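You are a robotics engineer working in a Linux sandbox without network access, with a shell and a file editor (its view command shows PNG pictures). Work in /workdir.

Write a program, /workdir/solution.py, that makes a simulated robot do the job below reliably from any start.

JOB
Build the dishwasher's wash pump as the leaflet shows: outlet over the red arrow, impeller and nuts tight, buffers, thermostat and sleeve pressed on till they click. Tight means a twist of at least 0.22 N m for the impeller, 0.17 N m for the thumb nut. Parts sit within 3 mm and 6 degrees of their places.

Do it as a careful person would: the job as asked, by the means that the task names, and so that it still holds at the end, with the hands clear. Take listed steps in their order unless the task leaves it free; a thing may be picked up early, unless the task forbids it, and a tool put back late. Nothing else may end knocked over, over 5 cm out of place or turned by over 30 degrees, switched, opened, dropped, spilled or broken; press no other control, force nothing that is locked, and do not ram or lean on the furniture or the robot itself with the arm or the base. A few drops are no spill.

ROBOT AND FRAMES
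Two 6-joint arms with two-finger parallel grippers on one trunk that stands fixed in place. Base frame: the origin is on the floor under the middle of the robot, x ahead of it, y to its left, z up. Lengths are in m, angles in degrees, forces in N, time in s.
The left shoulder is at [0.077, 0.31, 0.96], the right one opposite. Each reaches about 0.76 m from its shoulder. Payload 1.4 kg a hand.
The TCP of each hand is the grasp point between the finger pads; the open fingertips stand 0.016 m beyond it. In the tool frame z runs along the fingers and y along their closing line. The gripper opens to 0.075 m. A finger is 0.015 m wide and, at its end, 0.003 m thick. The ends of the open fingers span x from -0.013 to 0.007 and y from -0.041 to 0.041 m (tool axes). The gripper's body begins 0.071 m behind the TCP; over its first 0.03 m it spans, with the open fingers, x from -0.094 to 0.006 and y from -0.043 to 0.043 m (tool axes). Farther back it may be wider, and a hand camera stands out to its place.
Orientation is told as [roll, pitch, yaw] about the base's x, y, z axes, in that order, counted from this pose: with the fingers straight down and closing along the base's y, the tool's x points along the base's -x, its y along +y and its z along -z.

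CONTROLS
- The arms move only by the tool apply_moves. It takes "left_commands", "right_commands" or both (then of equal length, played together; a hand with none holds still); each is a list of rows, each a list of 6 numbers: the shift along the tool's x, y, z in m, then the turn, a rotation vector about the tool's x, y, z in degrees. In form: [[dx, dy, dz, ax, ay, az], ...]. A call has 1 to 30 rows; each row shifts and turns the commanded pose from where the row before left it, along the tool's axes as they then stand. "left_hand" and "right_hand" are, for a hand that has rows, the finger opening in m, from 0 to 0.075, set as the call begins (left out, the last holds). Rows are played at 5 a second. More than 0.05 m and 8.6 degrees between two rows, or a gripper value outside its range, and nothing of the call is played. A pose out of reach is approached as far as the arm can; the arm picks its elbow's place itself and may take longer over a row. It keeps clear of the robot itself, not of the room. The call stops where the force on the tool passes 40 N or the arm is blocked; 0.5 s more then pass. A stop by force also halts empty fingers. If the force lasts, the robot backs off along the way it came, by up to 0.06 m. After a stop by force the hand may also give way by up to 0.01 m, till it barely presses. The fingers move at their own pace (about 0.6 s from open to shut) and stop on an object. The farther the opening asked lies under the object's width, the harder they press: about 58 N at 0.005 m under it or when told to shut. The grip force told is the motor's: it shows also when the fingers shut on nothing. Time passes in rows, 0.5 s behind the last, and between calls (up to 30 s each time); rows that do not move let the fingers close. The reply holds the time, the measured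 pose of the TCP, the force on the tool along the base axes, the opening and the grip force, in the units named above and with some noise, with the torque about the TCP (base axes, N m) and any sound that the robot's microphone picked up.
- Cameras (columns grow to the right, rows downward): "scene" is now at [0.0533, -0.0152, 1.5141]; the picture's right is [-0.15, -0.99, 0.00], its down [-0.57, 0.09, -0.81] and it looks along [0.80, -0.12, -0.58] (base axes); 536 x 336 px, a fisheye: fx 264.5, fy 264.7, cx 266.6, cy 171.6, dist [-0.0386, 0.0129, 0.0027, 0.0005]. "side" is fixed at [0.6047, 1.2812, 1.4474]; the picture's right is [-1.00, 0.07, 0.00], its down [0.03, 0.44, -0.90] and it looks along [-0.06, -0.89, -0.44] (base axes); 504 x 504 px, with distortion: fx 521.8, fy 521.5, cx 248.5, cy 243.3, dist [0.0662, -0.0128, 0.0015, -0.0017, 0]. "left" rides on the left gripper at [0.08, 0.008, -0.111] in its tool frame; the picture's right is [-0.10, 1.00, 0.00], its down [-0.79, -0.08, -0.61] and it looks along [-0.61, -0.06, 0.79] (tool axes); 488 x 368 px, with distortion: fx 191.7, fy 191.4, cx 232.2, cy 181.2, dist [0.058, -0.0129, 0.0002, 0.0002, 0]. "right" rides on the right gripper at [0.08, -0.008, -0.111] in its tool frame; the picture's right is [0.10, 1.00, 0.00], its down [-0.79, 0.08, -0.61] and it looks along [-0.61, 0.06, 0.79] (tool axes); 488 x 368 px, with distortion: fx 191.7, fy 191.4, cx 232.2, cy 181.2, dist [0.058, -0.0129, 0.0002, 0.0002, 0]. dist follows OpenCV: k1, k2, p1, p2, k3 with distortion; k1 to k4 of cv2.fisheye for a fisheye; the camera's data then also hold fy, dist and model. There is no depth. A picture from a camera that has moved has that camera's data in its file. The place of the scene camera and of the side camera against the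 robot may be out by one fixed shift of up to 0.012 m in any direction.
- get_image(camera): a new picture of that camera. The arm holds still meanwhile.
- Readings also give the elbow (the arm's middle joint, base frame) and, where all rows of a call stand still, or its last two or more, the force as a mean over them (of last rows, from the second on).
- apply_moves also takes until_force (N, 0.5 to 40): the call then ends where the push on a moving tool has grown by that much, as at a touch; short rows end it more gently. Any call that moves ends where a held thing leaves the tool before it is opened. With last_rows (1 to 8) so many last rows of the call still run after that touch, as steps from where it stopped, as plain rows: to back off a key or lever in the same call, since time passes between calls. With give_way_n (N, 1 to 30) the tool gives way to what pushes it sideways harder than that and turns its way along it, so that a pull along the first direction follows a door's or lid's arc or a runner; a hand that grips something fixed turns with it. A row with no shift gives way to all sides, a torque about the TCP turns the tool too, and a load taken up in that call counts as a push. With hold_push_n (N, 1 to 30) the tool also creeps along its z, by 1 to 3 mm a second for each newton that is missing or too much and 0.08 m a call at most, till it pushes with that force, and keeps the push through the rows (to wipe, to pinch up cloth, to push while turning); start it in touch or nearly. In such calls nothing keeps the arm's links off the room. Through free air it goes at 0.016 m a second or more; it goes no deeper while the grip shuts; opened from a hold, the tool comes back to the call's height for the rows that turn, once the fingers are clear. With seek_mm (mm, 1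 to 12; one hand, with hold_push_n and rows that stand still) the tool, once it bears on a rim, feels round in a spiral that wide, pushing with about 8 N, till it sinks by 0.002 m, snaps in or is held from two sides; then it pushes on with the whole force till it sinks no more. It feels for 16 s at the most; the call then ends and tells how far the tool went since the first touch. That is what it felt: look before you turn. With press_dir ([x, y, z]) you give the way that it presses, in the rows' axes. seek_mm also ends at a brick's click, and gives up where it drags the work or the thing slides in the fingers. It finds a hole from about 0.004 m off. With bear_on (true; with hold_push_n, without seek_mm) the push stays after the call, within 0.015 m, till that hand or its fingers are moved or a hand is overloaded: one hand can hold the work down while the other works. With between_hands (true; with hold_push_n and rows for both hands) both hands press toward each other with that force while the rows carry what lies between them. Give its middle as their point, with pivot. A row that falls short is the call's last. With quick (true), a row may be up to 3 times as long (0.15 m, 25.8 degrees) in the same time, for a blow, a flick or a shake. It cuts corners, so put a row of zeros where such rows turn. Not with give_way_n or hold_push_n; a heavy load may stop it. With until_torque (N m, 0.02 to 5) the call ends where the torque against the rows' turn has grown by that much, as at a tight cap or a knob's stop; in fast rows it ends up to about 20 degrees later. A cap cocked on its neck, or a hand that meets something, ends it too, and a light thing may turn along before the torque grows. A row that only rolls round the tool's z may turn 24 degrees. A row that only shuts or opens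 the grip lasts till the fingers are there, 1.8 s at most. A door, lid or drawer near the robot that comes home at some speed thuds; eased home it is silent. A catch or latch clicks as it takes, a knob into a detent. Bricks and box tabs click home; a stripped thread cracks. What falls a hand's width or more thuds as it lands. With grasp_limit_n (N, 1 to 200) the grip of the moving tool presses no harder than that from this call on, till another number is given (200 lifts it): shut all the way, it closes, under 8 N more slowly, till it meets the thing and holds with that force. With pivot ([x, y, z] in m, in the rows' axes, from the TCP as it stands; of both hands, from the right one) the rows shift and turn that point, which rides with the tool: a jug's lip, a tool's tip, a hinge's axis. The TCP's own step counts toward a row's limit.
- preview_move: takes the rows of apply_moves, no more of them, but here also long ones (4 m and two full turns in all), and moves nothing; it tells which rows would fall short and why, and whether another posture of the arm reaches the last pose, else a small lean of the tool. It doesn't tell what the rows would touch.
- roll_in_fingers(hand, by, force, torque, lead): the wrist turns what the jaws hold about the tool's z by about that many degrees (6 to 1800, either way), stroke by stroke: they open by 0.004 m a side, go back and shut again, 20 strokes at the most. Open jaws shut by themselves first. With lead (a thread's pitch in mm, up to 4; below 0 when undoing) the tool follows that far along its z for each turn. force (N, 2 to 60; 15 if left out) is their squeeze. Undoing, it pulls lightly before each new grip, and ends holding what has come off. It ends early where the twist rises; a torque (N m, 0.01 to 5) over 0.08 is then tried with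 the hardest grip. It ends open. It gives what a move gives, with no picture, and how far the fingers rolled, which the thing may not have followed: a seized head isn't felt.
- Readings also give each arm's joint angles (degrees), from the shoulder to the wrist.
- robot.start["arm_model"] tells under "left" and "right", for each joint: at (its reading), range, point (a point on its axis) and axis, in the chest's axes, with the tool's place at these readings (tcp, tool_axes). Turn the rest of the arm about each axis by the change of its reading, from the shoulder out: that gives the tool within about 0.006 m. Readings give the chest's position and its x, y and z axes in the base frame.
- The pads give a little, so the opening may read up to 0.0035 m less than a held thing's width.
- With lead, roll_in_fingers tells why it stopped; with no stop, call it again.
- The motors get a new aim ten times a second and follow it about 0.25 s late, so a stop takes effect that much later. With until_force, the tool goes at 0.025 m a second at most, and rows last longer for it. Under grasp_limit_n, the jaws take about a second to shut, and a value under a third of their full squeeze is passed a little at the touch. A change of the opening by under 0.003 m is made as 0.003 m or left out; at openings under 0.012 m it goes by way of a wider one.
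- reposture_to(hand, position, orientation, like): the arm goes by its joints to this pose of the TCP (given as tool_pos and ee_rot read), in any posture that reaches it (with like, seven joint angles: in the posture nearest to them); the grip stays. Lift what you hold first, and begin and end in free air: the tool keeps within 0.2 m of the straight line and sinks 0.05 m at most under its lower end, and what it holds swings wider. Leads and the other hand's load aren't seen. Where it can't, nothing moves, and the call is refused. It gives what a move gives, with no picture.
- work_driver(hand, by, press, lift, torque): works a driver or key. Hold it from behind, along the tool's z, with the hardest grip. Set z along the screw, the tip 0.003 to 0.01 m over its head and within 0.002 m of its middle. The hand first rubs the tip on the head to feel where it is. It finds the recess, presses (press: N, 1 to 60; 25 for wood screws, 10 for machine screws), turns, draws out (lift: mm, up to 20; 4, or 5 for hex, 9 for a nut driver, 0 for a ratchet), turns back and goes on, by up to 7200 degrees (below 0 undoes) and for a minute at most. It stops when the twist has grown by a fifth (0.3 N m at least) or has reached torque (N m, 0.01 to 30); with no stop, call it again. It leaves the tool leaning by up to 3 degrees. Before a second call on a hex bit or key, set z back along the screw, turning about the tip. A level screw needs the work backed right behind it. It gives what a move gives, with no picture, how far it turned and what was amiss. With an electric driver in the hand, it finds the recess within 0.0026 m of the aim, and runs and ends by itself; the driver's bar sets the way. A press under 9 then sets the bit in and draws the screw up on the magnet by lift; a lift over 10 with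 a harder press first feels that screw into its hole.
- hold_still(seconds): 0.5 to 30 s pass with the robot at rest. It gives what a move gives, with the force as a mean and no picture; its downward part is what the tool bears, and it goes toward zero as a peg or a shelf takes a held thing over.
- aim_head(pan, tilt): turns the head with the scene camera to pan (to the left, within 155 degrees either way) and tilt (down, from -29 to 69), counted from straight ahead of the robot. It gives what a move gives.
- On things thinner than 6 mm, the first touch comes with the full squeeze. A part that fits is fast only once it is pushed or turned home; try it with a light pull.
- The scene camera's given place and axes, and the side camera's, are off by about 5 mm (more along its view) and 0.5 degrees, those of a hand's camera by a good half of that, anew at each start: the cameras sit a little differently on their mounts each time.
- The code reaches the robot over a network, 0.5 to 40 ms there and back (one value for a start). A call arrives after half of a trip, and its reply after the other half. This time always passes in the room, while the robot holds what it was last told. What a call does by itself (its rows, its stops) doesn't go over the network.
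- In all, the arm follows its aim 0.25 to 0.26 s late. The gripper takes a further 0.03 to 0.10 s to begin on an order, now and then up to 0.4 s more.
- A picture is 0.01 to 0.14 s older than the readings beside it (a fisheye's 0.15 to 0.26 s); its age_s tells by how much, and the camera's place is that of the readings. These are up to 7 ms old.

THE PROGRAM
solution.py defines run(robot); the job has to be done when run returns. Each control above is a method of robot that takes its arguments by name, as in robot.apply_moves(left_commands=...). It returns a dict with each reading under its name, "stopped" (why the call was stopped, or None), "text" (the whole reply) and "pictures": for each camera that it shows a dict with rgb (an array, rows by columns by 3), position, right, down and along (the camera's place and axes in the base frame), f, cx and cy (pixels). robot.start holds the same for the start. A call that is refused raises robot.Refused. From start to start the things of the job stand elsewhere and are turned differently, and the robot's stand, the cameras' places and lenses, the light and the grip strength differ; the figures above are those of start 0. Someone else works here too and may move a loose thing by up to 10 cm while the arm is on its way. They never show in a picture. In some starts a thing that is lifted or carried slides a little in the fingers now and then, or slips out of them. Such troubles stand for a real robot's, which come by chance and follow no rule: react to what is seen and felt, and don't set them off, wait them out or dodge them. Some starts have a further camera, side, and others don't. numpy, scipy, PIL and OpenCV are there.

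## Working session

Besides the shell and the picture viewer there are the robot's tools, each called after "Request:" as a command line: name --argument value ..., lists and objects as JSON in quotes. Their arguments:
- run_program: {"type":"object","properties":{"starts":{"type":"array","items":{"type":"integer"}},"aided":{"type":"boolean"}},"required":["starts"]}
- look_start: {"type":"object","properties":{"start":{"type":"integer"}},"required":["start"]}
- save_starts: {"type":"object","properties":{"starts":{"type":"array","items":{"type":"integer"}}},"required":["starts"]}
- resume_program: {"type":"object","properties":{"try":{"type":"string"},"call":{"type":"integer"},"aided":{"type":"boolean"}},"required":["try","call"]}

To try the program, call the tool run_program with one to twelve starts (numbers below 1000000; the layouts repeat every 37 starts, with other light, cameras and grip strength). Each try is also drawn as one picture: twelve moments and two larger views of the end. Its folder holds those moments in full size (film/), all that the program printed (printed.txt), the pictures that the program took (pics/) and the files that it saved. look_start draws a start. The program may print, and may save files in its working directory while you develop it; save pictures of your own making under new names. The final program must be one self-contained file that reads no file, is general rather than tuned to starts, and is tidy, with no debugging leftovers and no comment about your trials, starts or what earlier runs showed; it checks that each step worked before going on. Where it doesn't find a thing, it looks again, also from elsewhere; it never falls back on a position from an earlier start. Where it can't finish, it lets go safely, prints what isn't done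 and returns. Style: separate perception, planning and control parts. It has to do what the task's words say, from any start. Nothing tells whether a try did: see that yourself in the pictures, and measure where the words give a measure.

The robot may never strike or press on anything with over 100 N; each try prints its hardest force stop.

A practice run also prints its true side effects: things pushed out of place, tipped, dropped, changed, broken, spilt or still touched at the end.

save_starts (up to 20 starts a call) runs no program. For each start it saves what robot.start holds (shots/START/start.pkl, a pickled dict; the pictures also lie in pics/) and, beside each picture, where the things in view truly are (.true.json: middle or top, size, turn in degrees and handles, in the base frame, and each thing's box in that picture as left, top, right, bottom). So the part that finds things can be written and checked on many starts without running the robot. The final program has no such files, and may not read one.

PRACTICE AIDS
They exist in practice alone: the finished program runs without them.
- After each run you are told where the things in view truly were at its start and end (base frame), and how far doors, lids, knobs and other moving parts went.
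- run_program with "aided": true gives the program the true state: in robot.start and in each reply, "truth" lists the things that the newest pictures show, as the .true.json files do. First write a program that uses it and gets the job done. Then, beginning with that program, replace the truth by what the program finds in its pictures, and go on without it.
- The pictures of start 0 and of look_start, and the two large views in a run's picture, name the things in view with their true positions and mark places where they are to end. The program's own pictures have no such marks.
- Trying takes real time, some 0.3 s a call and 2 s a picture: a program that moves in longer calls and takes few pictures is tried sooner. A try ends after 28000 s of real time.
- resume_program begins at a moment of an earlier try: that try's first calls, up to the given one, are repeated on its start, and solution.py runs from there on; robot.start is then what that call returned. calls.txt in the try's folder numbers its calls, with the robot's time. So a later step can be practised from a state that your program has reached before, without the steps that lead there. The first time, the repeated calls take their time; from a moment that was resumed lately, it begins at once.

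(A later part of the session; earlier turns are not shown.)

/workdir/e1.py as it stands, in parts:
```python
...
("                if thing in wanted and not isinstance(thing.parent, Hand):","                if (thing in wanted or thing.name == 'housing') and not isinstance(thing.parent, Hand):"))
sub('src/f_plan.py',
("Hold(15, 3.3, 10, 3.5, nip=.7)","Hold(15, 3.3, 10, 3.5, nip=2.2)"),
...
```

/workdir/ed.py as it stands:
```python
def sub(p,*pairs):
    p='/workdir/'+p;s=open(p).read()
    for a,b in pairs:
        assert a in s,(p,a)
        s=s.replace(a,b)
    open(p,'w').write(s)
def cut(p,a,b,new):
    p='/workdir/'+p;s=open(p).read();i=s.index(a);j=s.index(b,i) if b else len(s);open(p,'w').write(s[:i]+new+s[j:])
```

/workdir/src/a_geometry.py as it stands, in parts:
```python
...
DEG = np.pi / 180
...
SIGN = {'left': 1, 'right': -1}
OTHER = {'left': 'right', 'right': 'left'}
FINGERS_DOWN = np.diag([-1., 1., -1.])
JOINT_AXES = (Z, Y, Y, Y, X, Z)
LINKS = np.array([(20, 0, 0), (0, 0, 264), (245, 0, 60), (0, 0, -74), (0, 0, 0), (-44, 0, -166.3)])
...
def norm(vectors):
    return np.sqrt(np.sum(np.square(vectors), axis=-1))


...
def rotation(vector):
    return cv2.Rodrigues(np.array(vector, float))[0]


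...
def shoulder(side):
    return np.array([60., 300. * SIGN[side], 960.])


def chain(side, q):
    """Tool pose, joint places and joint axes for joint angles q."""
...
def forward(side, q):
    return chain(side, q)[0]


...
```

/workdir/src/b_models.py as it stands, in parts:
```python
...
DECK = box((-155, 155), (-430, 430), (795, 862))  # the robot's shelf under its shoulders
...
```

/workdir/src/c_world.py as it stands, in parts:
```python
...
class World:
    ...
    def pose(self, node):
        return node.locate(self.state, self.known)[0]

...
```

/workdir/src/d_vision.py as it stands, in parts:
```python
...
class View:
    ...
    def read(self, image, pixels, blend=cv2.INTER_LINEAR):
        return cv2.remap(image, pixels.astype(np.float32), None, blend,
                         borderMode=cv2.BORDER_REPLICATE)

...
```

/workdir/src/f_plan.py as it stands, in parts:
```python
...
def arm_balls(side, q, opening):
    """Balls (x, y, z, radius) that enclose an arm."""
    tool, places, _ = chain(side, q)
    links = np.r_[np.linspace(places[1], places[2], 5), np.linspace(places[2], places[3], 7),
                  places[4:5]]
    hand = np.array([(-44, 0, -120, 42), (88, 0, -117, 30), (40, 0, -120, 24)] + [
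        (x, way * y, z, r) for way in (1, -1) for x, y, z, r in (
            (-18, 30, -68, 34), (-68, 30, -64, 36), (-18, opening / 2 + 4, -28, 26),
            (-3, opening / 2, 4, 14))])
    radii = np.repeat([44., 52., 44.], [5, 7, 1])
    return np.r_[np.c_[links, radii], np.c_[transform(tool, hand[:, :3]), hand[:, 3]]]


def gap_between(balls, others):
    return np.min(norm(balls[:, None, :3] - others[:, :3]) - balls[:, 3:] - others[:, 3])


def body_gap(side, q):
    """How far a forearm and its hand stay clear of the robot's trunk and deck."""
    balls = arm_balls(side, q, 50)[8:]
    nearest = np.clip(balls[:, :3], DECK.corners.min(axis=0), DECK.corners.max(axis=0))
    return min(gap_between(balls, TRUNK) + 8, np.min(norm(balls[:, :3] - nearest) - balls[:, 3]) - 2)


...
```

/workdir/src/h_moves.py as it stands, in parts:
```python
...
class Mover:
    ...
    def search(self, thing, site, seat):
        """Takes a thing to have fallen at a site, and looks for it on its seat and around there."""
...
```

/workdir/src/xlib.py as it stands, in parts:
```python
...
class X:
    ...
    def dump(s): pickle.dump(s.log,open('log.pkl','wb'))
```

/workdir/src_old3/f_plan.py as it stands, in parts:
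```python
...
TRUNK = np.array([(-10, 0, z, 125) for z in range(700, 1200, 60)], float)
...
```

Request:
run_program --starts '[3,9,15,0]'

```text
start 3: the program ran to its end; ended at 173 s after 580 calls; force stops 0; side effects: none; picture: runs/018_start3/film.png
truly, at the start (base frame, m): wash motor middle [0.57, 0.07, 0.804], turned -90.0 degrees; slinger ring middle [0.445, 0.45, 0.748], turned -90.0 degrees; seal plate middle [0.648, 0.415, 0.751], turned -90.0 degrees; seal seat middle [0.445, 0.4, 0.75], turned -90.0 degrees; spring seal middle [0.445, 0.348, 0.751], turned -90.0 degrees; housing gasket middle [0.658, 0.288, 0.754], turned -90.0 degrees; heater tube middle [0.523, 0.43, 0.758], turned -90.0 degrees; guide ring middle [0.538, 0.325, 0.754], turned -90.0 degrees; pump housing middle [0.648, -0.178, 0.781], turned -90.0 degrees; clamp ring middle [0.421, -0.375, 0.746], turned -54.0 degrees; motor capacitor middle [0.518, -0.132, 0.774], turned -90.0 degrees; impeller middle [0.458, 0.28, 0.752], turned -90.0 degrees; thumb nut middle [0.445, -0.15, 0.751], turned -90.0 degrees; thumb nut middle [0.39, -0.305, 0.747], turned 105.0 degrees; thumb nut middle [0.434, -0.196, 0.751], turned -70.0 degrees; thermostat middle [0.568, -0.208, 0.751], turned -91.0 degrees
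truly, at the end (base frame, m): wash motor middle [0.57, 0.07, 0.804], turned -90.0 degrees; slinger ring middle [0.445, 0.45, 0.748], turned -90.0 degrees; seal plate middle [0.648, 0.415, 0.751], turned -90.0 degrees; seal seat middle [0.445, 0.4, 0.75], turned -90.0 degrees; spring seal middle [0.445, 0.348, 0.751], turned -90.0 degrees; housing gasket middle [0.658, 0.288, 0.754], turned -90.0 degrees; heater tube middle [0.523, 0.43, 0.758], turned -90.0 degrees; guide ring middle [0.538, 0.325, 0.754], turned -90.0 degrees; pump housing middle [0.648, -0.178, 0.781], turned -90.0 degrees; clamp ring middle [0.421, -0.375, 0.746], turned -54.0 degrees; motor capacitor middle [0.518, -0.132, 0.774], turned -90.0 degrees; impeller middle [0.458, 0.28, 0.752], turned -90.0 degrees; thumb nut middle [0.445, -0.15, 0.751], turned -90.0 degrees; thumb nut middle [0.39, -0.305, 0.747], turned 105.0 degrees; thumb nut middle [0.434, -0.196, 0.751], turned -70.0 degrees; thermostat middle [0.568, -0.208, 0.751], turned -91.0 degrees
{'stopped': None, 'text': 'every row is in reach', 'every row is in reach': ''}
{'stopped': None, 'text': 'every row is in reach', 'every row is in reach': ''}
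{'stopped': None, 'text': 'every row is in reach', 'every row is in reach': ''}
536 170.1535668373108

start 9: the program ran to its end; ended at 161 s after 587 calls; force stops 0; side effects: none; picture: runs/018_start9/film.png
truly, at the start (base frame, m): wash motor middle [0.57, 0.07, 0.804], turned -90.0 degrees; slinger ring middle [0.445, 0.45, 0.748], turned -90.0 degrees; seal plate middle [0.648, 0.415, 0.751], turned -90.0 degrees; seal seat middle [0.445, 0.4, 0.75], turned -90.0 degrees; spring seal middle [0.422, 0.338, 0.751], turned -148.0 degrees; housing gasket middle [0.658, 0.288, 0.754], turned -90.0 degrees; heater tube middle [0.523, 0.43, 0.758], turned -90.0 degrees; guide ring middle [0.538, 0.325, 0.754], turned -90.0 degrees; pump housing middle [0.648, -0.178, 0.781], turned -90.0 degrees; clamp ring middle [0.588, -0.305, 0.75], turned -90.0 degrees; motor capacitor middle [0.518, -0.132, 0.774], turned -90.0 degrees; impeller middle [0.458, 0.28, 0.752], turned -90.0 degrees; thumb nut middle [0.445, -0.15, 0.751], turned -90.0 degrees; thumb nut middle [0.445, -0.21, 0.751], turned -90.0 degrees; thumb nut middle [0.424, -0.266, 0.751], turned -7.0 degrees; thermostat middle [0.455, -0.409, 0.747], turned 136.0 degrees
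truly, at the end (base frame, m): wash motor middle [0.57, 0.07, 0.804], turned -90.0 degrees; slinger ring middle [0.445, 0.45, 0.748], turned -90.0 degrees; seal plate middle [0.648, 0.415, 0.751], turned -90.0 degrees; seal seat middle [0.445, 0.4, 0.75], turned -90.0 degrees; spring seal middle [0.422, 0.338, 0.751], turned -148.0 degrees; housing gasket middle [0.658, 0.288, 0.754], turned -90.0 degrees; heater tube middle [0.523, 0.43, 0.758], turned -90.0 degrees; guide ring middle [0.538, 0.325, 0.754], turned -90.0 degrees; pump housing middle [0.648, -0.178, 0.781], turned -90.0 degrees; clamp ring middle [0.588, -0.305, 0.75], turned -90.0 degrees; motor capacitor middle [0.518, -0.132, 0.774], turned -90.0 degrees; impeller middle [0.458, 0.28, 0.752], turned -90.0 degrees; thumb nut middle [0.445, -0.15, 0.751], turned -90.0 degrees; thumb nut middle [0.445, -0.21, 0.751], turned -90.0 degrees; thumb nut middle [0.424, -0.266, 0.751], turned -7.0 degrees; thermostat middle [0.455, -0.409, 0.747], turned 136.0 degrees
{'stopped': None, 'text': 'every row is in reach', 'every row is in reach': ''}
{'stopped': None, 'text': 'right hand would fall short: row 25, 26, 27, 28, 29 (row 25: the arm would meet the other arm; short by 0.004 m and 1.0 degrees; no clear posture reaches the last pose from here; it does with the tool turned by [2.0, 11.0, 10.0] degrees about the base axes)', 'right hand would fall short': 'row 25, 26, 27, 28, 29 (row 25: the arm would meet the other arm; short by 0.004 m and 1.0 degrees; no clear posture reaches the last pose from here; it does with the tool turned by [2.0, 11.0, 10.0] degrees about the base axes)'}
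{'stopped': None, 'text': 'right hand would fall short: row 24, 25, 26, 27, 28, 29 (row 24: the arm would meet the other arm; short by 0.003 m and 0.0 degrees; no clear posture reaches the last pose from here; it does with the tool turned by [-6.0, 14.0, 0.0] degrees about the base axes)', 'right hand would fall short': 'row 24, 25, 26, 27, 28, 29 (row 24: the arm would meet the other arm; short by 0.003 m and 0.0 degrees; no clear posture reaches the last pose from here; it does with the tool turned by [-6.0, 14.0, 0.0] degrees about the base axes)'}
543 163.76556515693665

start 15: the program ran to its end; ended at 169 s after 566 calls; force stops 0; side effects: none; picture: runs/018_start15/film.png
truly, at the start (base frame, m): wash motor middle [0.57, -0.08, 0.804], turned -90.0 degrees; slinger ring middle [0.445, 0.3, 0.748], turned -90.0 degrees; seal plate middle [0.648, 0.265, 0.751], turned -90.0 degrees; seal seat middle [0.445, 0.25, 0.75], turned -90.0 degrees; spring seal middle [0.445, 0.198, 0.751], turned -90.0 degrees; housing gasket middle [0.658, 0.138, 0.754], turned -90.0 degrees; heater tube middle [0.523, 0.28, 0.758], turned -90.0 degrees; guide ring middle [0.538, 0.175, 0.754], turned -90.0 degrees; pump housing middle [0.648, -0.328, 0.781], turned -90.0 degrees; clamp ring middle [0.588, -0.455, 0.75], turned -90.0 degrees; motor capacitor middle [0.518, -0.282, 0.774], turned -90.0 degrees; impeller middle [0.458, 0.13, 0.752], turned -90.0 degrees; thumb nut middle [0.445, -0.3, 0.751], turned -90.0 degrees; thumb nut middle [0.474, -0.565, 0.747], turned -146.0 degrees; thumb nut middle [0.39, -0.379, 0.747], turned 99.0 degrees; thermostat middle [0.548, -0.334, 0.751], turned 146.0 degrees
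truly, at the end (base frame, m): wash motor middle [0.57, -0.08, 0.804], turned -90.0 degrees; slinger ring middle [0.445, 0.3, 0.748], turned -90.0 degrees; seal plate middle [0.648, 0.265, 0.751], turned -90.0 degrees; seal seat middle [0.445, 0.25, 0.75], turned -90.0 degrees; spring seal middle [0.445, 0.198, 0.751], turned -90.0 degrees; housing gasket middle [0.658, 0.138, 0.754], turned -90.0 degrees; heater tube middle [0.523, 0.28, 0.758], turned -90.0 degrees; guide ring middle [0.538, 0.175, 0.754], turned -90.0 degrees; pump housing middle [0.648, -0.328, 0.781], turned -90.0 degrees; clamp ring middle [0.588, -0.455, 0.75], turned -90.0 degrees; motor capacitor middle [0.518, -0.282, 0.774], turned -90.0 degrees; impeller middle [0.458, 0.13, 0.752], turned -90.0 degrees; thumb nut middle [0.445, -0.3, 0.751], turned -90.0 degrees; thumb nut middle [0.474, -0.565, 0.747], turned -146.0 degrees; thumb nut middle [0.39, -0.379, 0.747], turned 99.0 degrees; thermostat middle [0.548, -0.334, 0.751], turned 146.0 degrees
{'stopped': None, 'text': 'every row is in reach', 'every row is in reach': ''}
{'stopped': None, 'text': 'every row is in reach', 'every row is in reach': ''}
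{'stopped': None, 'text': 'every row is in reach', 'every row is in reach': ''}
522 163.93925523757935

start 0: the program ran to its end; ended at 160 s after 583 calls; force stops 0; side effects: none; picture: runs/018_start0/film.png
truly, at the start (base frame, m): wash motor middle [0.52, 0.07, 0.804], turned -90.0 degrees; slinger ring middle [0.49, 0.539, 0.745], turned -135.0 degrees; seal plate middle [0.598, 0.415, 0.751], turned -90.0 degrees; seal seat middle [0.395, 0.4, 0.75], turned -90.0 degrees; spring seal middle [0.395, 0.348, 0.751], turned -90.0 degrees; housing gasket middle [0.608, 0.288, 0.754], turned -90.0 degrees; heater tube middle [0.473, 0.43, 0.758], turned -90.0 degrees; guide ring middle [0.488, 0.325, 0.754], turned -90.0 degrees; pump housing middle [0.598, -0.178, 0.781], turned -90.0 degrees; clamp ring middle [0.538, -0.305, 0.75], turned -90.0 degrees; motor capacitor middle [0.468, -0.132, 0.774], turned -90.0 degrees; impeller middle [0.408, 0.28, 0.752], turned -90.0 degrees; thumb nut middle [0.395, -0.15, 0.751], turned -90.0 degrees; thumb nut middle [0.383, -0.331, 0.751], turned 83.0 degrees; thumb nut middle [0.411, -0.42, 0.747], turned -179.0 degrees; thermostat middle [0.39, -0.2, 0.751], turned 92.0 degrees
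truly, at the end (base frame, m): wash motor middle [0.52, 0.07, 0.804], turned -90.0 degrees; slinger ring middle [0.49, 0.539, 0.745], turned -135.0 degrees; seal plate middle [0.598, 0.415, 0.751], turned -90.0 degrees; seal seat middle [0.395, 0.4, 0.75], turned -90.0 degrees; spring seal middle [0.395, 0.348, 0.751], turned -90.0 degrees; housing gasket middle [0.608, 0.288, 0.754], turned -90.0 degrees; heater tube middle [0.473, 0.43, 0.758], turned -90.0 degrees; guide ring middle [0.488, 0.325, 0.754], turned -90.0 degrees; pump housing middle [0.598, -0.178, 0.781], turned -90.0 degrees; clamp ring middle [0.538, -0.305, 0.75], turned -90.0 degrees; motor capacitor middle [0.468, -0.132, 0.774], turned -90.0 degrees; impeller middle [0.408, 0.28, 0.752], turned -90.0 degrees; thumb nut middle [0.395, -0.15, 0.751], turned -90.0 degrees; thumb nut middle [0.383, -0.331, 0.751], turned 83.0 degrees; thumb nut middle [0.411, -0.42, 0.747], turned -179.0 degrees; thermostat middle [0.39, -0.2, 0.751], turned 92.0 degrees
{'stopped': None, 'text': 'every row is in reach', 'every row is in reach': ''}
{'stopped': None, 'text': 'every row is in reach', 'every row is in reach': ''}
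{'stopped': None, 'text': 'every row is in reach', 'every row is in reach': ''}
539 162.8602156639099
```

```bash
cd /workdir; export OMP_NUM_THREADS=1 OPENBLAS_NUM_THREADS=1; cat > an4.py <<'E'
exec(open('/workdir/lib.py').read())
import re,collections
from scipy.optimize import least_squares
D=[x for s in (3,9,15,0) for x in pickle.load(open(f'runs/018_start{s}/prev.pkl','rb'))]
for x in D:
    m=re.search(r'\(row (\d+): ([^;]*);',x['reply']['text']);x['row']=int(m.group(1))-1 if m else None;x['why']=m.group(2) if m else 'ok'
print(collections.Counter(x['why'] for x in D))
def parts(side,q):
    T,P,_=chain(side,q);return T,P
A=[x for x in D if 'other arm' in x['why'] and x['row']>5];OK=[x for x in D if x['why']=='ok'];Bd=[x for x in D if 'body' in x['why'] and x['row']>5]
def mygap(x,q): o=OTHER[x['mover']];return gap_between(arm_balls(o,x['still_q'],x['op'][o]),arm_balls(x['mover'],q,x['op'][x['mover']]))
for op in (75,30):
    print('boundary gap',op,np.percentile([mygap(x,(x['path'][x['row']]+x['path'][x['row']-1])/2) for x in A if abs(x['op']['left']-op)<9],[0,10,50,90,99,100]))
print('ok end',np.percentile([min(mygap(x,q) for q in x['path'][::4]) for x in OK],[0,10,50]))
print('body',len(Bd),np.percentile([body_gap(x['mover'],(x['path'][x['row']]+x['path'][x['row']-1])/2) for x in Bd],[0,10,50,90,99,100]))
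print('early',[(x['why'][-9:],round(mygap(x,x['path'][x['row']])),round(body_gap(x['mover'],x['path'][x['row']]))) for x in D if x['row'] is not None and x['row']<=5 and 'meet' in x['why']][:30])
pickle.dump((A,OK,Bd),open('tmp/prevd.pkl','wb'))
E
python an4.py
```

```text
Counter({'ok': 1502, 'the arm would meet the other arm': 526, "the arm would meet the robot's body": 112})
boundary gap 75 [-32.41  -8.77   7.61  26.74  44.68  49.5 ]
boundary gap 30 [-14.6   -3.78   8.98  30.32  45.54  50.46]
ok end [-34.45 -17.07  -5.32]
body 109 [-34.69 -25.71 -12.6    7.32  31.96  33.34]
early [("ot's body", 233, 42), ("ot's body", 362, 66), ("ot's body", 159, 40)]
```

```bash
cd /workdir; export OMP_NUM_THREADS=1 OPENBLAS_NUM_THREADS=1; cat > an5.py <<'E'
exec(open('/workdir/lib.py').read())
from scipy.optimize import minimize
A,OK,Bd=pickle.load(open('tmp/prevd.pkl','rb'));rnd=np.random.default_rng(int(sys.argv[1]))
def frames(side,q):
    place,axes,F=shoulder(side),np.eye(3),[]
    for k in range(6):
        axes=axes@rotation(JOINT_AXES[k]*q[k]);F.append(pose(place,axes));place=place+axes@LINKS[k]
    return np.array([F[2],F[3],pose(place,axes@FINGERS_DOWN)])
S=[]
for x in A:
    o=OTHER[x['mover']];fo=frames(o,x['still_q'])
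    S+=[(fo,frames(x['mover'],x['path'][x['row']]),-1),(fo,frames(x['mover'],x['path'][x['row']-1]),1)]
for x in OK[::2]: o=OTHER[x['mover']];S.append((frames(o,x['still_q']),frames(x['mover'],x['path'][-1]),1))
Fa,Fb,y=map(np.array,zip(*S))
init=[(0,(245,0,60,45)),(0,(190,0,60,45)),(0,(120,0,50,45)),(1,(0,0,-74,40)),(2,(-44,0,-120,40)),(2,(88,0,-117,25)),(2,(30,0,-120,20))]+[(2,(x,s*yy,z,r)) for s in (1,-1) for x,yy,z,r in ((-18,30,-68,30),(-68,30,-64,36),(-18,35,-28,24),(-3,30,4,12),(-80,30,-40,25))]
fi=np.array([f for f,_ in init]);P0=np.array([p for _,p in init],float);P=P0+rnd.normal(size=P0.shape)*(8,8,8,2)
Ra,Rb,ta,tb=Fa[:,fi,:3,:3],Fb[:,fi,:3,:3],Fa[:,fi,:3,3],Fb[:,fi,:3,3]
def gaps(P):
    a=np.einsum('nkij,kj->nki',Ra,P[:,:3])+ta;b=np.einsum('nkij,kj->nki',Rb,P[:,:3])+tb;d=a[:,:,None]-b[:,None];L=norm(d);return d,L,L-P[:,3,None]-P[:,3]
def f(p,T):
    P=p.reshape(-1,4);d,L,G=gaps(P);m=G.min(axis=(1,2));E=np.exp(-(G-m[:,None,None])/T);Zs=E.sum(axis=(1,2));g=m-T*np.log(Zs);W=E/Zs[:,None,None]
    v=np.maximum(-y*g,0);loss=(np.sqrt(v*v+4)-2).sum();W=W*(-y*v/np.sqrt(v*v+4))[:,None,None];u=d/L[...,None]*W[...,None]
    gr=np.c_[np.einsum('nkij,nki->kj',Ra,u.sum(2))-np.einsum('nkij,nki->kj',Rb,u.sum(1)),-W.sum(axis=(0,1))-W.sum(axis=(0,2))]
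    return loss+.001*((P-P0)**2).sum(),(gr+.002*(P-P0)).ravel()
for T in (6,3,1,.3):
    P=minimize(f,P.ravel(),args=(T,),jac=True,method='L-BFGS-B',options=dict(maxiter=120)).x.reshape(-1,4)
    G=gaps(P)[2];g=G.min(axis=(1,2));print(T,np.percentile(g[y<0],[50,90,99,100]),np.percentile(g[y>0],[0,1,10]))
ij=np.array([np.unravel_index(k.argmin(),k.shape) for k in G[y<0]]);use=np.bincount(ij.ravel(),minlength=len(P))
for k in range(len(P)): print(fi[k],P[k].round(),use[k])
E
python an5.py 0 > o0.txt & python an5.py 1 > o1.txt; wait; paste o0.txt o1.txt | column -t -s$'\t'
```

```text
Traceback (most recent call last):
Traceback (most recent call last):
  File "/workdir/an5.py", line 26, in <module>
    P=minimize(f,P.ravel(),args=(T,),jac=True,method='L-BFGS-B',options=dict(maxiter=120)).x.reshape(-1,4)
      ~~~~~~~~^^^^^^^^^^^^^^^^^^^^^^^^^^^^^^^^^^^^^^^^^^^^^^^^^^^^^^^^^^^^^^^^^^^^^^^^^^^^
  File "/workdir/an5.py", line 21, in f
    P=p.reshape(-1,4);d,L,G=gaps(P);m=G.min(axis=(1,2));E=np.exp(-(G-m[:,None,None])/T);Zs=E.sum(axis=(1,2));g=m-T*np.log(Zs);W=E/Zs[:,None,None]
                            ~~~~^^^
  File "/workdir/an5.py", line 19, in gaps
    a=np.einsum('nkij,kj->nki',Ra,P[:,:3])+ta;b=np.einsum('nkij,kj->nki',Rb,P[:,:3])+tb;d=a[:,:,None]-b[:,None];L=norm(d);return d,L,L-P[:,3,None]-P[:,3]
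      ~~~~~~~~~~~~~~~~~~~~~~~~~~~~~~~~~~~~^~~
ValueError: operands could not be broadcast together with shapes (1803,17,3) (17,1803,3) 
  File "/workdir/an5.py", line 26, in <module>
    P=minimize(f,P.ravel(),args=(T,),jac=True,method='L-BFGS-B',options=dict(maxiter=120)).x.reshape(-1,4)
      ~~~~~~~~^^^^^^^^^^^^^^^^^^^^^^^^^^^^^^^^^^^^^^^^^^^^^^^^^^^^^^^^^^^^^^^^^^^^^^^^^^^^
    res = _minimize_lbfgsb(fun, x0, args, jac, bounds,
                           callback=callback, **options)
    sf = _prepare_scalar_function(fun, x0, jac=jac, args=args, epsilon=eps,
                                  bounds=bounds,
                                  finite_diff_rel_step=finite_diff_rel_step,
                                  workers=workers)
    sf = ScalarFunction(fun, x0, args, grad, hess,
                        finite_diff_rel_step, bounds, epsilon=epsilon,
                        workers=workers)
    self._update_fun()
    ~~~~~~~~~~~~~~~~^^
    fx = self._wrapped_fun(self.x)
    fx = self.f(np.copy(x), *self.args)
    self._compute_if_needed(x, *args)
    ~~~~~~~~~~~~~~~~~~~~~~~^^^^^^^^^^
    fg = self.fun(x, *args)
  File "/workdir/an5.py", line 21, in f
    P=p.reshape(-1,4);d,L,G=gaps(P);m=G.min(axis=(1,2));E=np.exp(-(G-m[:,None,None])/T);Zs=E.sum(axis=(1,2));g=m-T*np.log(Zs);W=E/Zs[:,None,None]
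                            ~~~~^^^
  File "/workdir/an5.py", line 19, in gaps
    a=np.einsum('nkij,kj->nki',Ra,P[:,:3])+ta;b=np.einsum('nkij,kj->nki',Rb,P[:,:3])+tb;d=a[:,:,None]-b[:,None];L=norm(d);return d,L,L-P[:,3,None]-P[:,3]
      ~~~~~~~~~~~~~~~~~~~~~~~~~~~~~~~~~~~~^~~
ValueError: operands could not be broadcast together with shapes (1803,17,3) (17,1803,3) 
bash: column: command not found
```

```bash
cd /workdir; export OMP_NUM_THREADS=1 OPENBLAS_NUM_THREADS=1; sed -i 's/Fa\[:,fi,:3,3\],Fb\[:,fi,:3,3\]/Fa[:,fi][...,:3,3],Fb[:,fi][...,:3,3]/' an5.py
python an5.py 0 > o0.txt 2>&1 & python an5.py 1 > o1.txt 2>&1; wait; paste o0.txt o1.txt | tail -21 | cut -c1-170
```

```text
6 [ 3.09 13.69 23.92 31.32] [-19.16  -8.88  -0.03]	6 [ 0.23  7.18 13.63 20.78] [-10.09  -7.43  -0.52]
3 [-0.88  7.01 15.06 21.44] [-23.6   -9.72  -2.35]	3 [-1.11  5.68 11.69 13.71] [-13.42  -8.62  -1.39]
1 [-1.31  6.99 14.94 21.49] [-20.12  -9.68  -2.66]	1 [-1.29  4.72 11.31 14.11] [-13.48  -8.74  -1.51]
0.3 [-1.38  6.99 14.92 20.49] [-19.38  -9.72  -2.84]	0.3 [-1.43  4.6  11.12 13.98] [-13.53  -8.83  -1.57]
0 [267.  -2. 138.  35.] 90	0 [250.   3.  27.  43.] 29
0 [188.  -9. 164.  85.] 139	0 [257.  -2.  68.  53.] 50
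0 [151.   2.  60.  54.] 2	0 [125.   3.  49.  50.] 1
1 [ 55.  -1. -80.  40.] 654	1 [ 64.  -1. -78.  36.] 720
2 [ -91.   -9. -133.   11.] 10	2 [ -47.   -0. -170.   37.] 76
2 [  94.    1. -114.    9.] 12	2 [  90.   -1. -120.   11.] 12
2 [  27.   -4. -114.   15.] 6	2 [  10.   -3. -133.    8.] 5
2 [-50.  16. -69.  43.] 71	2 [-26.  54. -71.   9.] 18
2 [-146.   36.  -94.  -23.] 10	2 [-75.  38. -67.  20.] 51
2 [-18.  31. -26.  18.] 2	2 [  4.  38. -54.  11.] 4
2 [-12.  56.  32.   2.] 5	2 [-25.  73.  28. -10.] 5
2 [-72.  23. -45.  10.] 0	2 [-91.  13. -34.  -6.] 1
2 [-33. -45. -71.  13.] 14	2 [-27. -33. -65.  23.] 11
2 [-76. -44. -65.  13.] 27	2 [-75. -21. -76.  28.] 58
2 [-14. -33. -35.   9.] 0	2 [ -8. -19. -47.  26.] 4
2 [-22. -28.  91.   2.] 3	2 [-28. -45.   4.  -1.] 4
2 [-82. -28. -46.   8.] 7	2 [-85. -13. -42.   9.] 3
```

```bash
cd /workdir; export OMP_NUM_THREADS=1 OPENBLAS_NUM_THREADS=1
python - <<'E'
s=open('an5.py').read()
s=s.replace("init=[(0,(245,0,60,45)),(0,(190,0,60,45)),(0,(120,0,50,45)),(1,(0,0,-74,40)),","init=[(0,(245,0,60,45)),(0,(190,0,60,45)),(0,(120,0,50,45)),(1,(0,0,-74,35)),(1,(65,0,-75,35)),(1,(40,0,-40,35)),(1,(0,0,-20,35)),(2,(-44,0,-166,35)),")
s=s.replace("((-18,30,-68,30),(-68,30,-64,36),(-18,35,-28,24),(-3,30,4,12),(-80,30,-40,25))","((-18,30,-68,22),(-72,30,-66,24),(-18,35,-28,14),(-3,30,4,5))").replace("*(8,8,8,2)","*(4,4,4,2)").replace("+.001*(","+.01*(").replace("+.002*(","+.02*(").replace("maxiter=120","maxiter=150")
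open('an5.py','w').write(s)
E
python an5.py 0 > o0.txt 2>&1 & python an5.py 1 > o1.txt 2>&1; wait; paste o0.txt o1.txt | tail -21 | cut -c1-170
```

```text
1 [-1.33  3.18  9.68 20.87] [-12.72  -6.6   -0.77]	1 [-1.35  3.36  9.78 19.88] [-12.68  -6.57  -0.77]
0.3 [-1.39  3.05  9.7  21.  ] [-12.67  -6.65  -0.83]	0.3 [-1.4   3.2   9.75 19.94] [-12.63  -6.66  -0.81]
0 [256.  -2.  65.  45.] 17	0 [255.  -0.  74.  48.] 28
0 [205.  -5.  76.  52.] 9	0 [202.  -5.  73.  50.] 9
0 [120.   0.  50.  45.] 1	0 [120.   0.  50.  45.] 0
1 [ 19.   0. -78.  29.] 59	1 [ 19.   0. -78.  29.] 60
1 [ 76.  -1. -84.  28.] 517	1 [ 76.  -1. -84.  28.] 496
1 [ 74.  -1. -60.  29.] 223	1 [ 74.  -1. -61.  30.] 242
1 [  4.   1. -28.  43.] 74	1 [  3.   0. -28.  42.] 66
2 [ -45.    1. -161.   25.] 6	2 [ -39.    2. -165.   23.] 8
2 [-60.  -1. -82.  38.] 39	2 [-60.  -1. -83.  38.] 39
2 [  84.   -5. -120.   13.] 12	2 [  84.   -4. -121.   12.] 12
2 [  23.   -3. -115.   11.] 4	2 [  29.   -2. -112.   13.] 2
2 [-31.  51. -62.  11.] 11	2 [-31.  50. -62.  11.] 11
2 [-81.  41. -61.  16.] 35	2 [-81.  41. -61.  16.] 35
2 [-17.  35. -31.  13.] 3	2 [-17.  35. -30.  13.] 2
2 [-7. 48. 16.  2.] 4	2 [-9. 45. 13.  5.] 5
2 [-22. -33. -69.  19.] 11	2 [-23. -35. -69.  18.] 11
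2 [-85. -40. -62.  12.] 23	2 [-84. -40. -62.  12.] 21
2 [-17. -54. -25.   2.] 4	2 [-16. -54. -24.   2.] 5
2 [ -3. -27.   1.   1.] 0	2 [ -3. -27.   1.   1.] 0
```

```bash
cd /workdir; export OMP_NUM_THREADS=1 OPENBLAS_NUM_THREADS=1
python - <<'E'
exec(open('/workdir/ed.py').read())
sub('src/f_plan.py',("    tool, places, _ = chain(side, q)\n    links","    tool, places, axes = chain(side, q)\n    links"),
("                  places[4:5]]","                  places[4] + np.outer([0, 76], axes[4])]"),("np.repeat([44., 52., 44.], [5, 7, 1])","np.repeat([44., 52., 42.], [5, 7, 2])"))
E
python an4.py; cat > an6.py <<'E'
exec(open('/workdir/lib.py').read())
for d,n,q,op in pickle.load(open('tmp/meet.pkl','rb')): print(d,n,round(gap_between(*(arm_balls(s,q[s],op[s]) for s in SIGN))))
A,OK,Bd=pickle.load(open('tmp/prevd.pkl','rb'))
for x in sorted(Bd,key=lambda x:-body_gap(x['mover'],x['path'][x['row']]))[:12]:
    q=x['path'][x['row']];b=arm_balls(x['mover'],q,50)[8:];near=np.clip(b[:,:3],DECK.corners.min(0),DECK.corners.max(0));g=norm(b[:,:3]-near)-b[:,3]
    print(round(body_gap(x['mover'],q)),'trunk',round(gap_between(b,TRUNK)),'deck',g.min().round(),g.argmin()+8,b[g.argmin()].round(),(q/DEG).round(),forward(x['mover'],q)[:3,3].round())
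E
python an6.py
```

```text
Counter({'ok': 1502, 'the arm would meet the other arm': 526, "the arm would meet the robot's body": 112})
boundary gap 75 [-36.23 -27.05 -18.69  -8.34  -1.08   2.94]
boundary gap 30 [-38.46 -29.43 -20.72 -11.82  -5.02  -1.69]
ok end [-34.45 -19.41  -7.25]
body 109 [-34.69 -25.71 -12.6    7.32  31.96  33.34]
early [("ot's body", 209, 42), ("ot's body", 362, 66), ("ot's body", 143, 40)]
015_start22 135 -14
017_start38 1009 -25
017_start59 110 -20
017_start68 934 -8
017_start70 206 30
33 trunk 112 deck 35.0 15 [ 110. -238.  927.   30.] [ 27.  -9.  59. -57. -10. -18.] [ 219. -237.  828.]
32 trunk 124 deck 34.0 15 [128. 279. 926.  30.] [-27. -14.  61. -61.  25.   4.] [252. 279. 848.]
20 trunk 186 deck 22.0 23 [ 202. -425.  868.   26.] [-29. -11.  59. -58.  -8. -14.] [ 212. -398.  834.]
19 trunk 129 deck 21.0 21 [199. 225. 894.  34.] [-21. -17.  65. -60.   2. -14.] [216. 257. 827.]
17 trunk 91 deck 19.0 17 [ 193. -201.  899.   34.] [ 43. -23.  68. -66. -25.  10.] [ 237. -240.  850.]
14 trunk 56 deck 16.0 15 [  72. -232.  908.   30.] [ 57. -22.  64. -53. -38. -33.] [ 210. -222.  860.]
9 trunk 94 deck 11.0 15 [ 185. -256.  890.   30.] [ 40.  15.  50. -65.   6.  23.] [ 216. -169.  777.]
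7 trunk 199 deck 9.0 21 [ 196. -420.  874.   34.] [-37.  -6.  63. -67.   8.  -4.] [ 218. -385.  809.]
6 trunk 213 deck 8.0 18 [199. 406. 838.  36.] [ 28.   4.  65. -77.   4.  96.] [267. 374. 775.]
6 trunk 198 deck 8.0 21 [ 192. -420.  881.   34.] [-37.  -7.  62. -66.  -0. -24.] [ 221. -398.  814.]
6 trunk 58 deck 8.0 17 [189. -99. 886.  34.] [ 52.  -1.  54. -66.  -9. -22.] [ 206. -129.  818.]
5 trunk 175 deck 7.0 21 [ 195. -403.  871.   34.] [-26. -10.  68. -68.   1.  13.] [ 196. -374.  800.]
```

```bash
cd /workdir && ls && wc -l src/*.py && cat mk.sh && cat x9.py && cat src/dev.py && cat g.sh
```

```text
__pycache__
an1.py
an2.py
an3.py
an4.py
an5.py
an6.py
b1.py
b2.py
ba0.py
cal1.py
col1.py
cv1.py
dbg1.py
det1.py
det2.py
df2.py
df3.py
dimfit.py
dims.py
dk.py
dr.py
e1.py
e2.py
ed.py
fake.py
fake2.py
fing.py
fit0.pkl
g.sh
g1.py
g2.py
geo.py
hous.pkl
hous2.pkl
lib.py
m1.py
m2.py
mk.sh
o0.txt
o1.txt
pics
pl1.py
q1.py
runs
shots
solution.py
src
src_old1
src_old2
src_old3
src_old4
start0
t1.py
t2.py
t3.py
t4.py
t5.py
t6.py
tab.py
tmp
v
v1.py
x10.py
x2.py
x3.py
x4.py
x5.py
x6.py
x7.py
x8.py
x9.py
xc.py
   227 src/a_geometry.py
   298 src/b_models.py
   237 src/c_world.py
   259 src/d_vision.py
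    49 src/dev.py
   318 src/e_find.py
   519 src/f_plan.py
   167 src/g_control.py
   204 src/h_moves.py
   411 src/i_skills.py
   326 src/j_job.py
    61 src/xlib.py
  3076 total
#!/bin/bash
# usage: mk.sh script.py
cd /workdir; cat src/[a-y]_*.py src/dev.py "$@" > solution.py; python -m py_compile solution.py
def run(robot):
    robot=Rec(robot);job=Job(robot);w=DEV['world']=job.world
    try:
        job.set_up();note('motor now',w.place(w.motor))
        for k,step in enumerate(STEPS):
            note('STEP',k,step.part,time.time()-robot.t,time.process_time())
            try: job.carry_out(step)
            except Trouble as e:
                note('FAILED',k,e);print('FAILED',k,e);job.withdraw(job.seat_for(step))
                if step.part in ('seal plate','housing','heater tube','sleeve'): break
        job.go_both({side:job.parking(side) for side in SIGN})
    except Exception: note(traceback.format_exc())
    note('END',time.time()-robot.t,time.process_time())
import pickle,time,os,traceback
np.set_printoptions(precision=2,suppress=True,linewidth=220)
DEV={'robot':None,'notes':None}
class Rec:
    def __init__(s,robot):
        s.robot=robot;s.start=robot.start;s.Refused=robot.Refused;s.f=open('log.pkl','wb');s.n=0;s.t=time.time();s.clock=robot.start.get('clock',0)
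        pickle.dump(('start',{},robot.start),s.f);DEV.update(robot=s,notes=open('notes.txt','w'),looks=open('looks.pkl','wb'))
    def __getattr__(s,name):
        def call(**kw):
            r=getattr(s.robot,name)(**kw);s.n+=1;pickle.dump((name,kw,r),s.f);s.f.flush();s.clock=r.get('clock',s.clock)
            if s.clock>2700: raise RuntimeError('time is up')
            T={}
            for t in r.get('truth') or []: T.setdefault(TRUE_NAMES.get(t['name'],t['name']),[]).append(t)
            if T: DEV['truth']={**({'motor':DEV['truth']['motor']} if 'motor' in DEV.get('truth',{}) else {}),**T}
            for k,v in r.items():
                if 'sound' in k or 'heard' in k or 'micro' in k or 'leaves' in k or 'slip' in k: note('SOUND',k,v)
            return r
        return call
def fmt(x):
    if isinstance(x,(float,np.floating)): return f'{x:.2f}'
    if isinstance(x,dict): return '{'+' '.join(f'{getattr(k,"name",k)}:{fmt(v)}' for k,v in x.items())+'}'
    return str(x)
def note(*a):
    if DEV['notes']: DEV['notes'].write(f"{DEV['robot'].n:4d} {DEV['robot'].clock:6.1f} "+' '.join(map(fmt,a))+'\n');DEV['notes'].flush()
def all_nodes(w): return [w.bench,*w.hands.values(),*w.cameras.values(),*w.things,w.floor]
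def dump_world(w,kind=np.float64):
    N=all_nodes(w);ix=lambda n:None if n is None else N.index(n)
    return dict(state=w.state.copy(),cov=w.covariance.astype(kind),nodes=[(ix(n.parent),n.local,n.misses) if isinstance(n,Node) else (n.q,n.sense,n.opening) for n in N[:-1]])
def load_world(w,d):
    N=all_nodes(w);w.state=d['state'].copy();w.covariance=d['cov'].astype(float);w.known={}
    for n,x in zip(N,d['nodes']):
        if isinstance(n,Node): n.parent,n.local,n.misses=None if x[0] is None else N[x[0]],x[1],x[2]
        else: n.q,n.sense,n.opening=x
_update=Finder.update
def _logged(self,wanted=()):
    if not DEV['notes']: return _update(self,wanted)
    w=self.world;a=dump_world(w,np.float32);m=_update(self,wanted);b=dump_world(w);b['cov']=None
    pickle.dump((DEV['robot'].n,self.view.camera.name,[w.things.index(t) for t in wanted],a,b),DEV['looks']);DEV['looks'].flush()
    note('look',self.view.camera.name,{t:m.get(t,-1.) for t in wanted});return m
Finder.update=_logged
TRUE_NAMES={'wash motor':'motor','slinger ring':'slinger','housing gasket':'gasket','pump housing':'housing','motor capacitor':'capacitor','thumb nut':'nut','inlet sleeve':'sleeve','rubber buffer':'buffer'}
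def true_of(thing):
    T=DEV.get('truth') or {};m=T.get('motor')
    if not m: return ''
    R=rotation(Z*(m[0]['yaw']+90)*DEG);o=np.array(m[0]['centre'])*1000;o[2]=740
    L=[((np.array(t['centre'])*1000-o)@R,t) for t in T.get(thing.name,[])]
    if not L: return 'TRUE none'
    w=DEV['world'];c,t=min(L,key=lambda l:norm(l[0]-w.relative(thing,w.motor)[:3,3]))
    return f"TRUE {c[:2].round(1)} z {t['foot_top_z'][0]*1000-740:.0f}..{t['foot_top_z'][1]*1000-740:.0f} yaw {t['yaw']-m[0]['yaw']:.1f} tilt {t['tilt']} myaw {m[0]['yaw']}"
#!/bin/bash
# g.sh run [extra pattern]
grep -E "STEP|TROUBLE|FAILED|RESULT|Error|File|END|poke|SOUND|cut|lost${2:+|$2}" /workdir/runs/$1/notes.txt | cut -c1-${W:-140}
```

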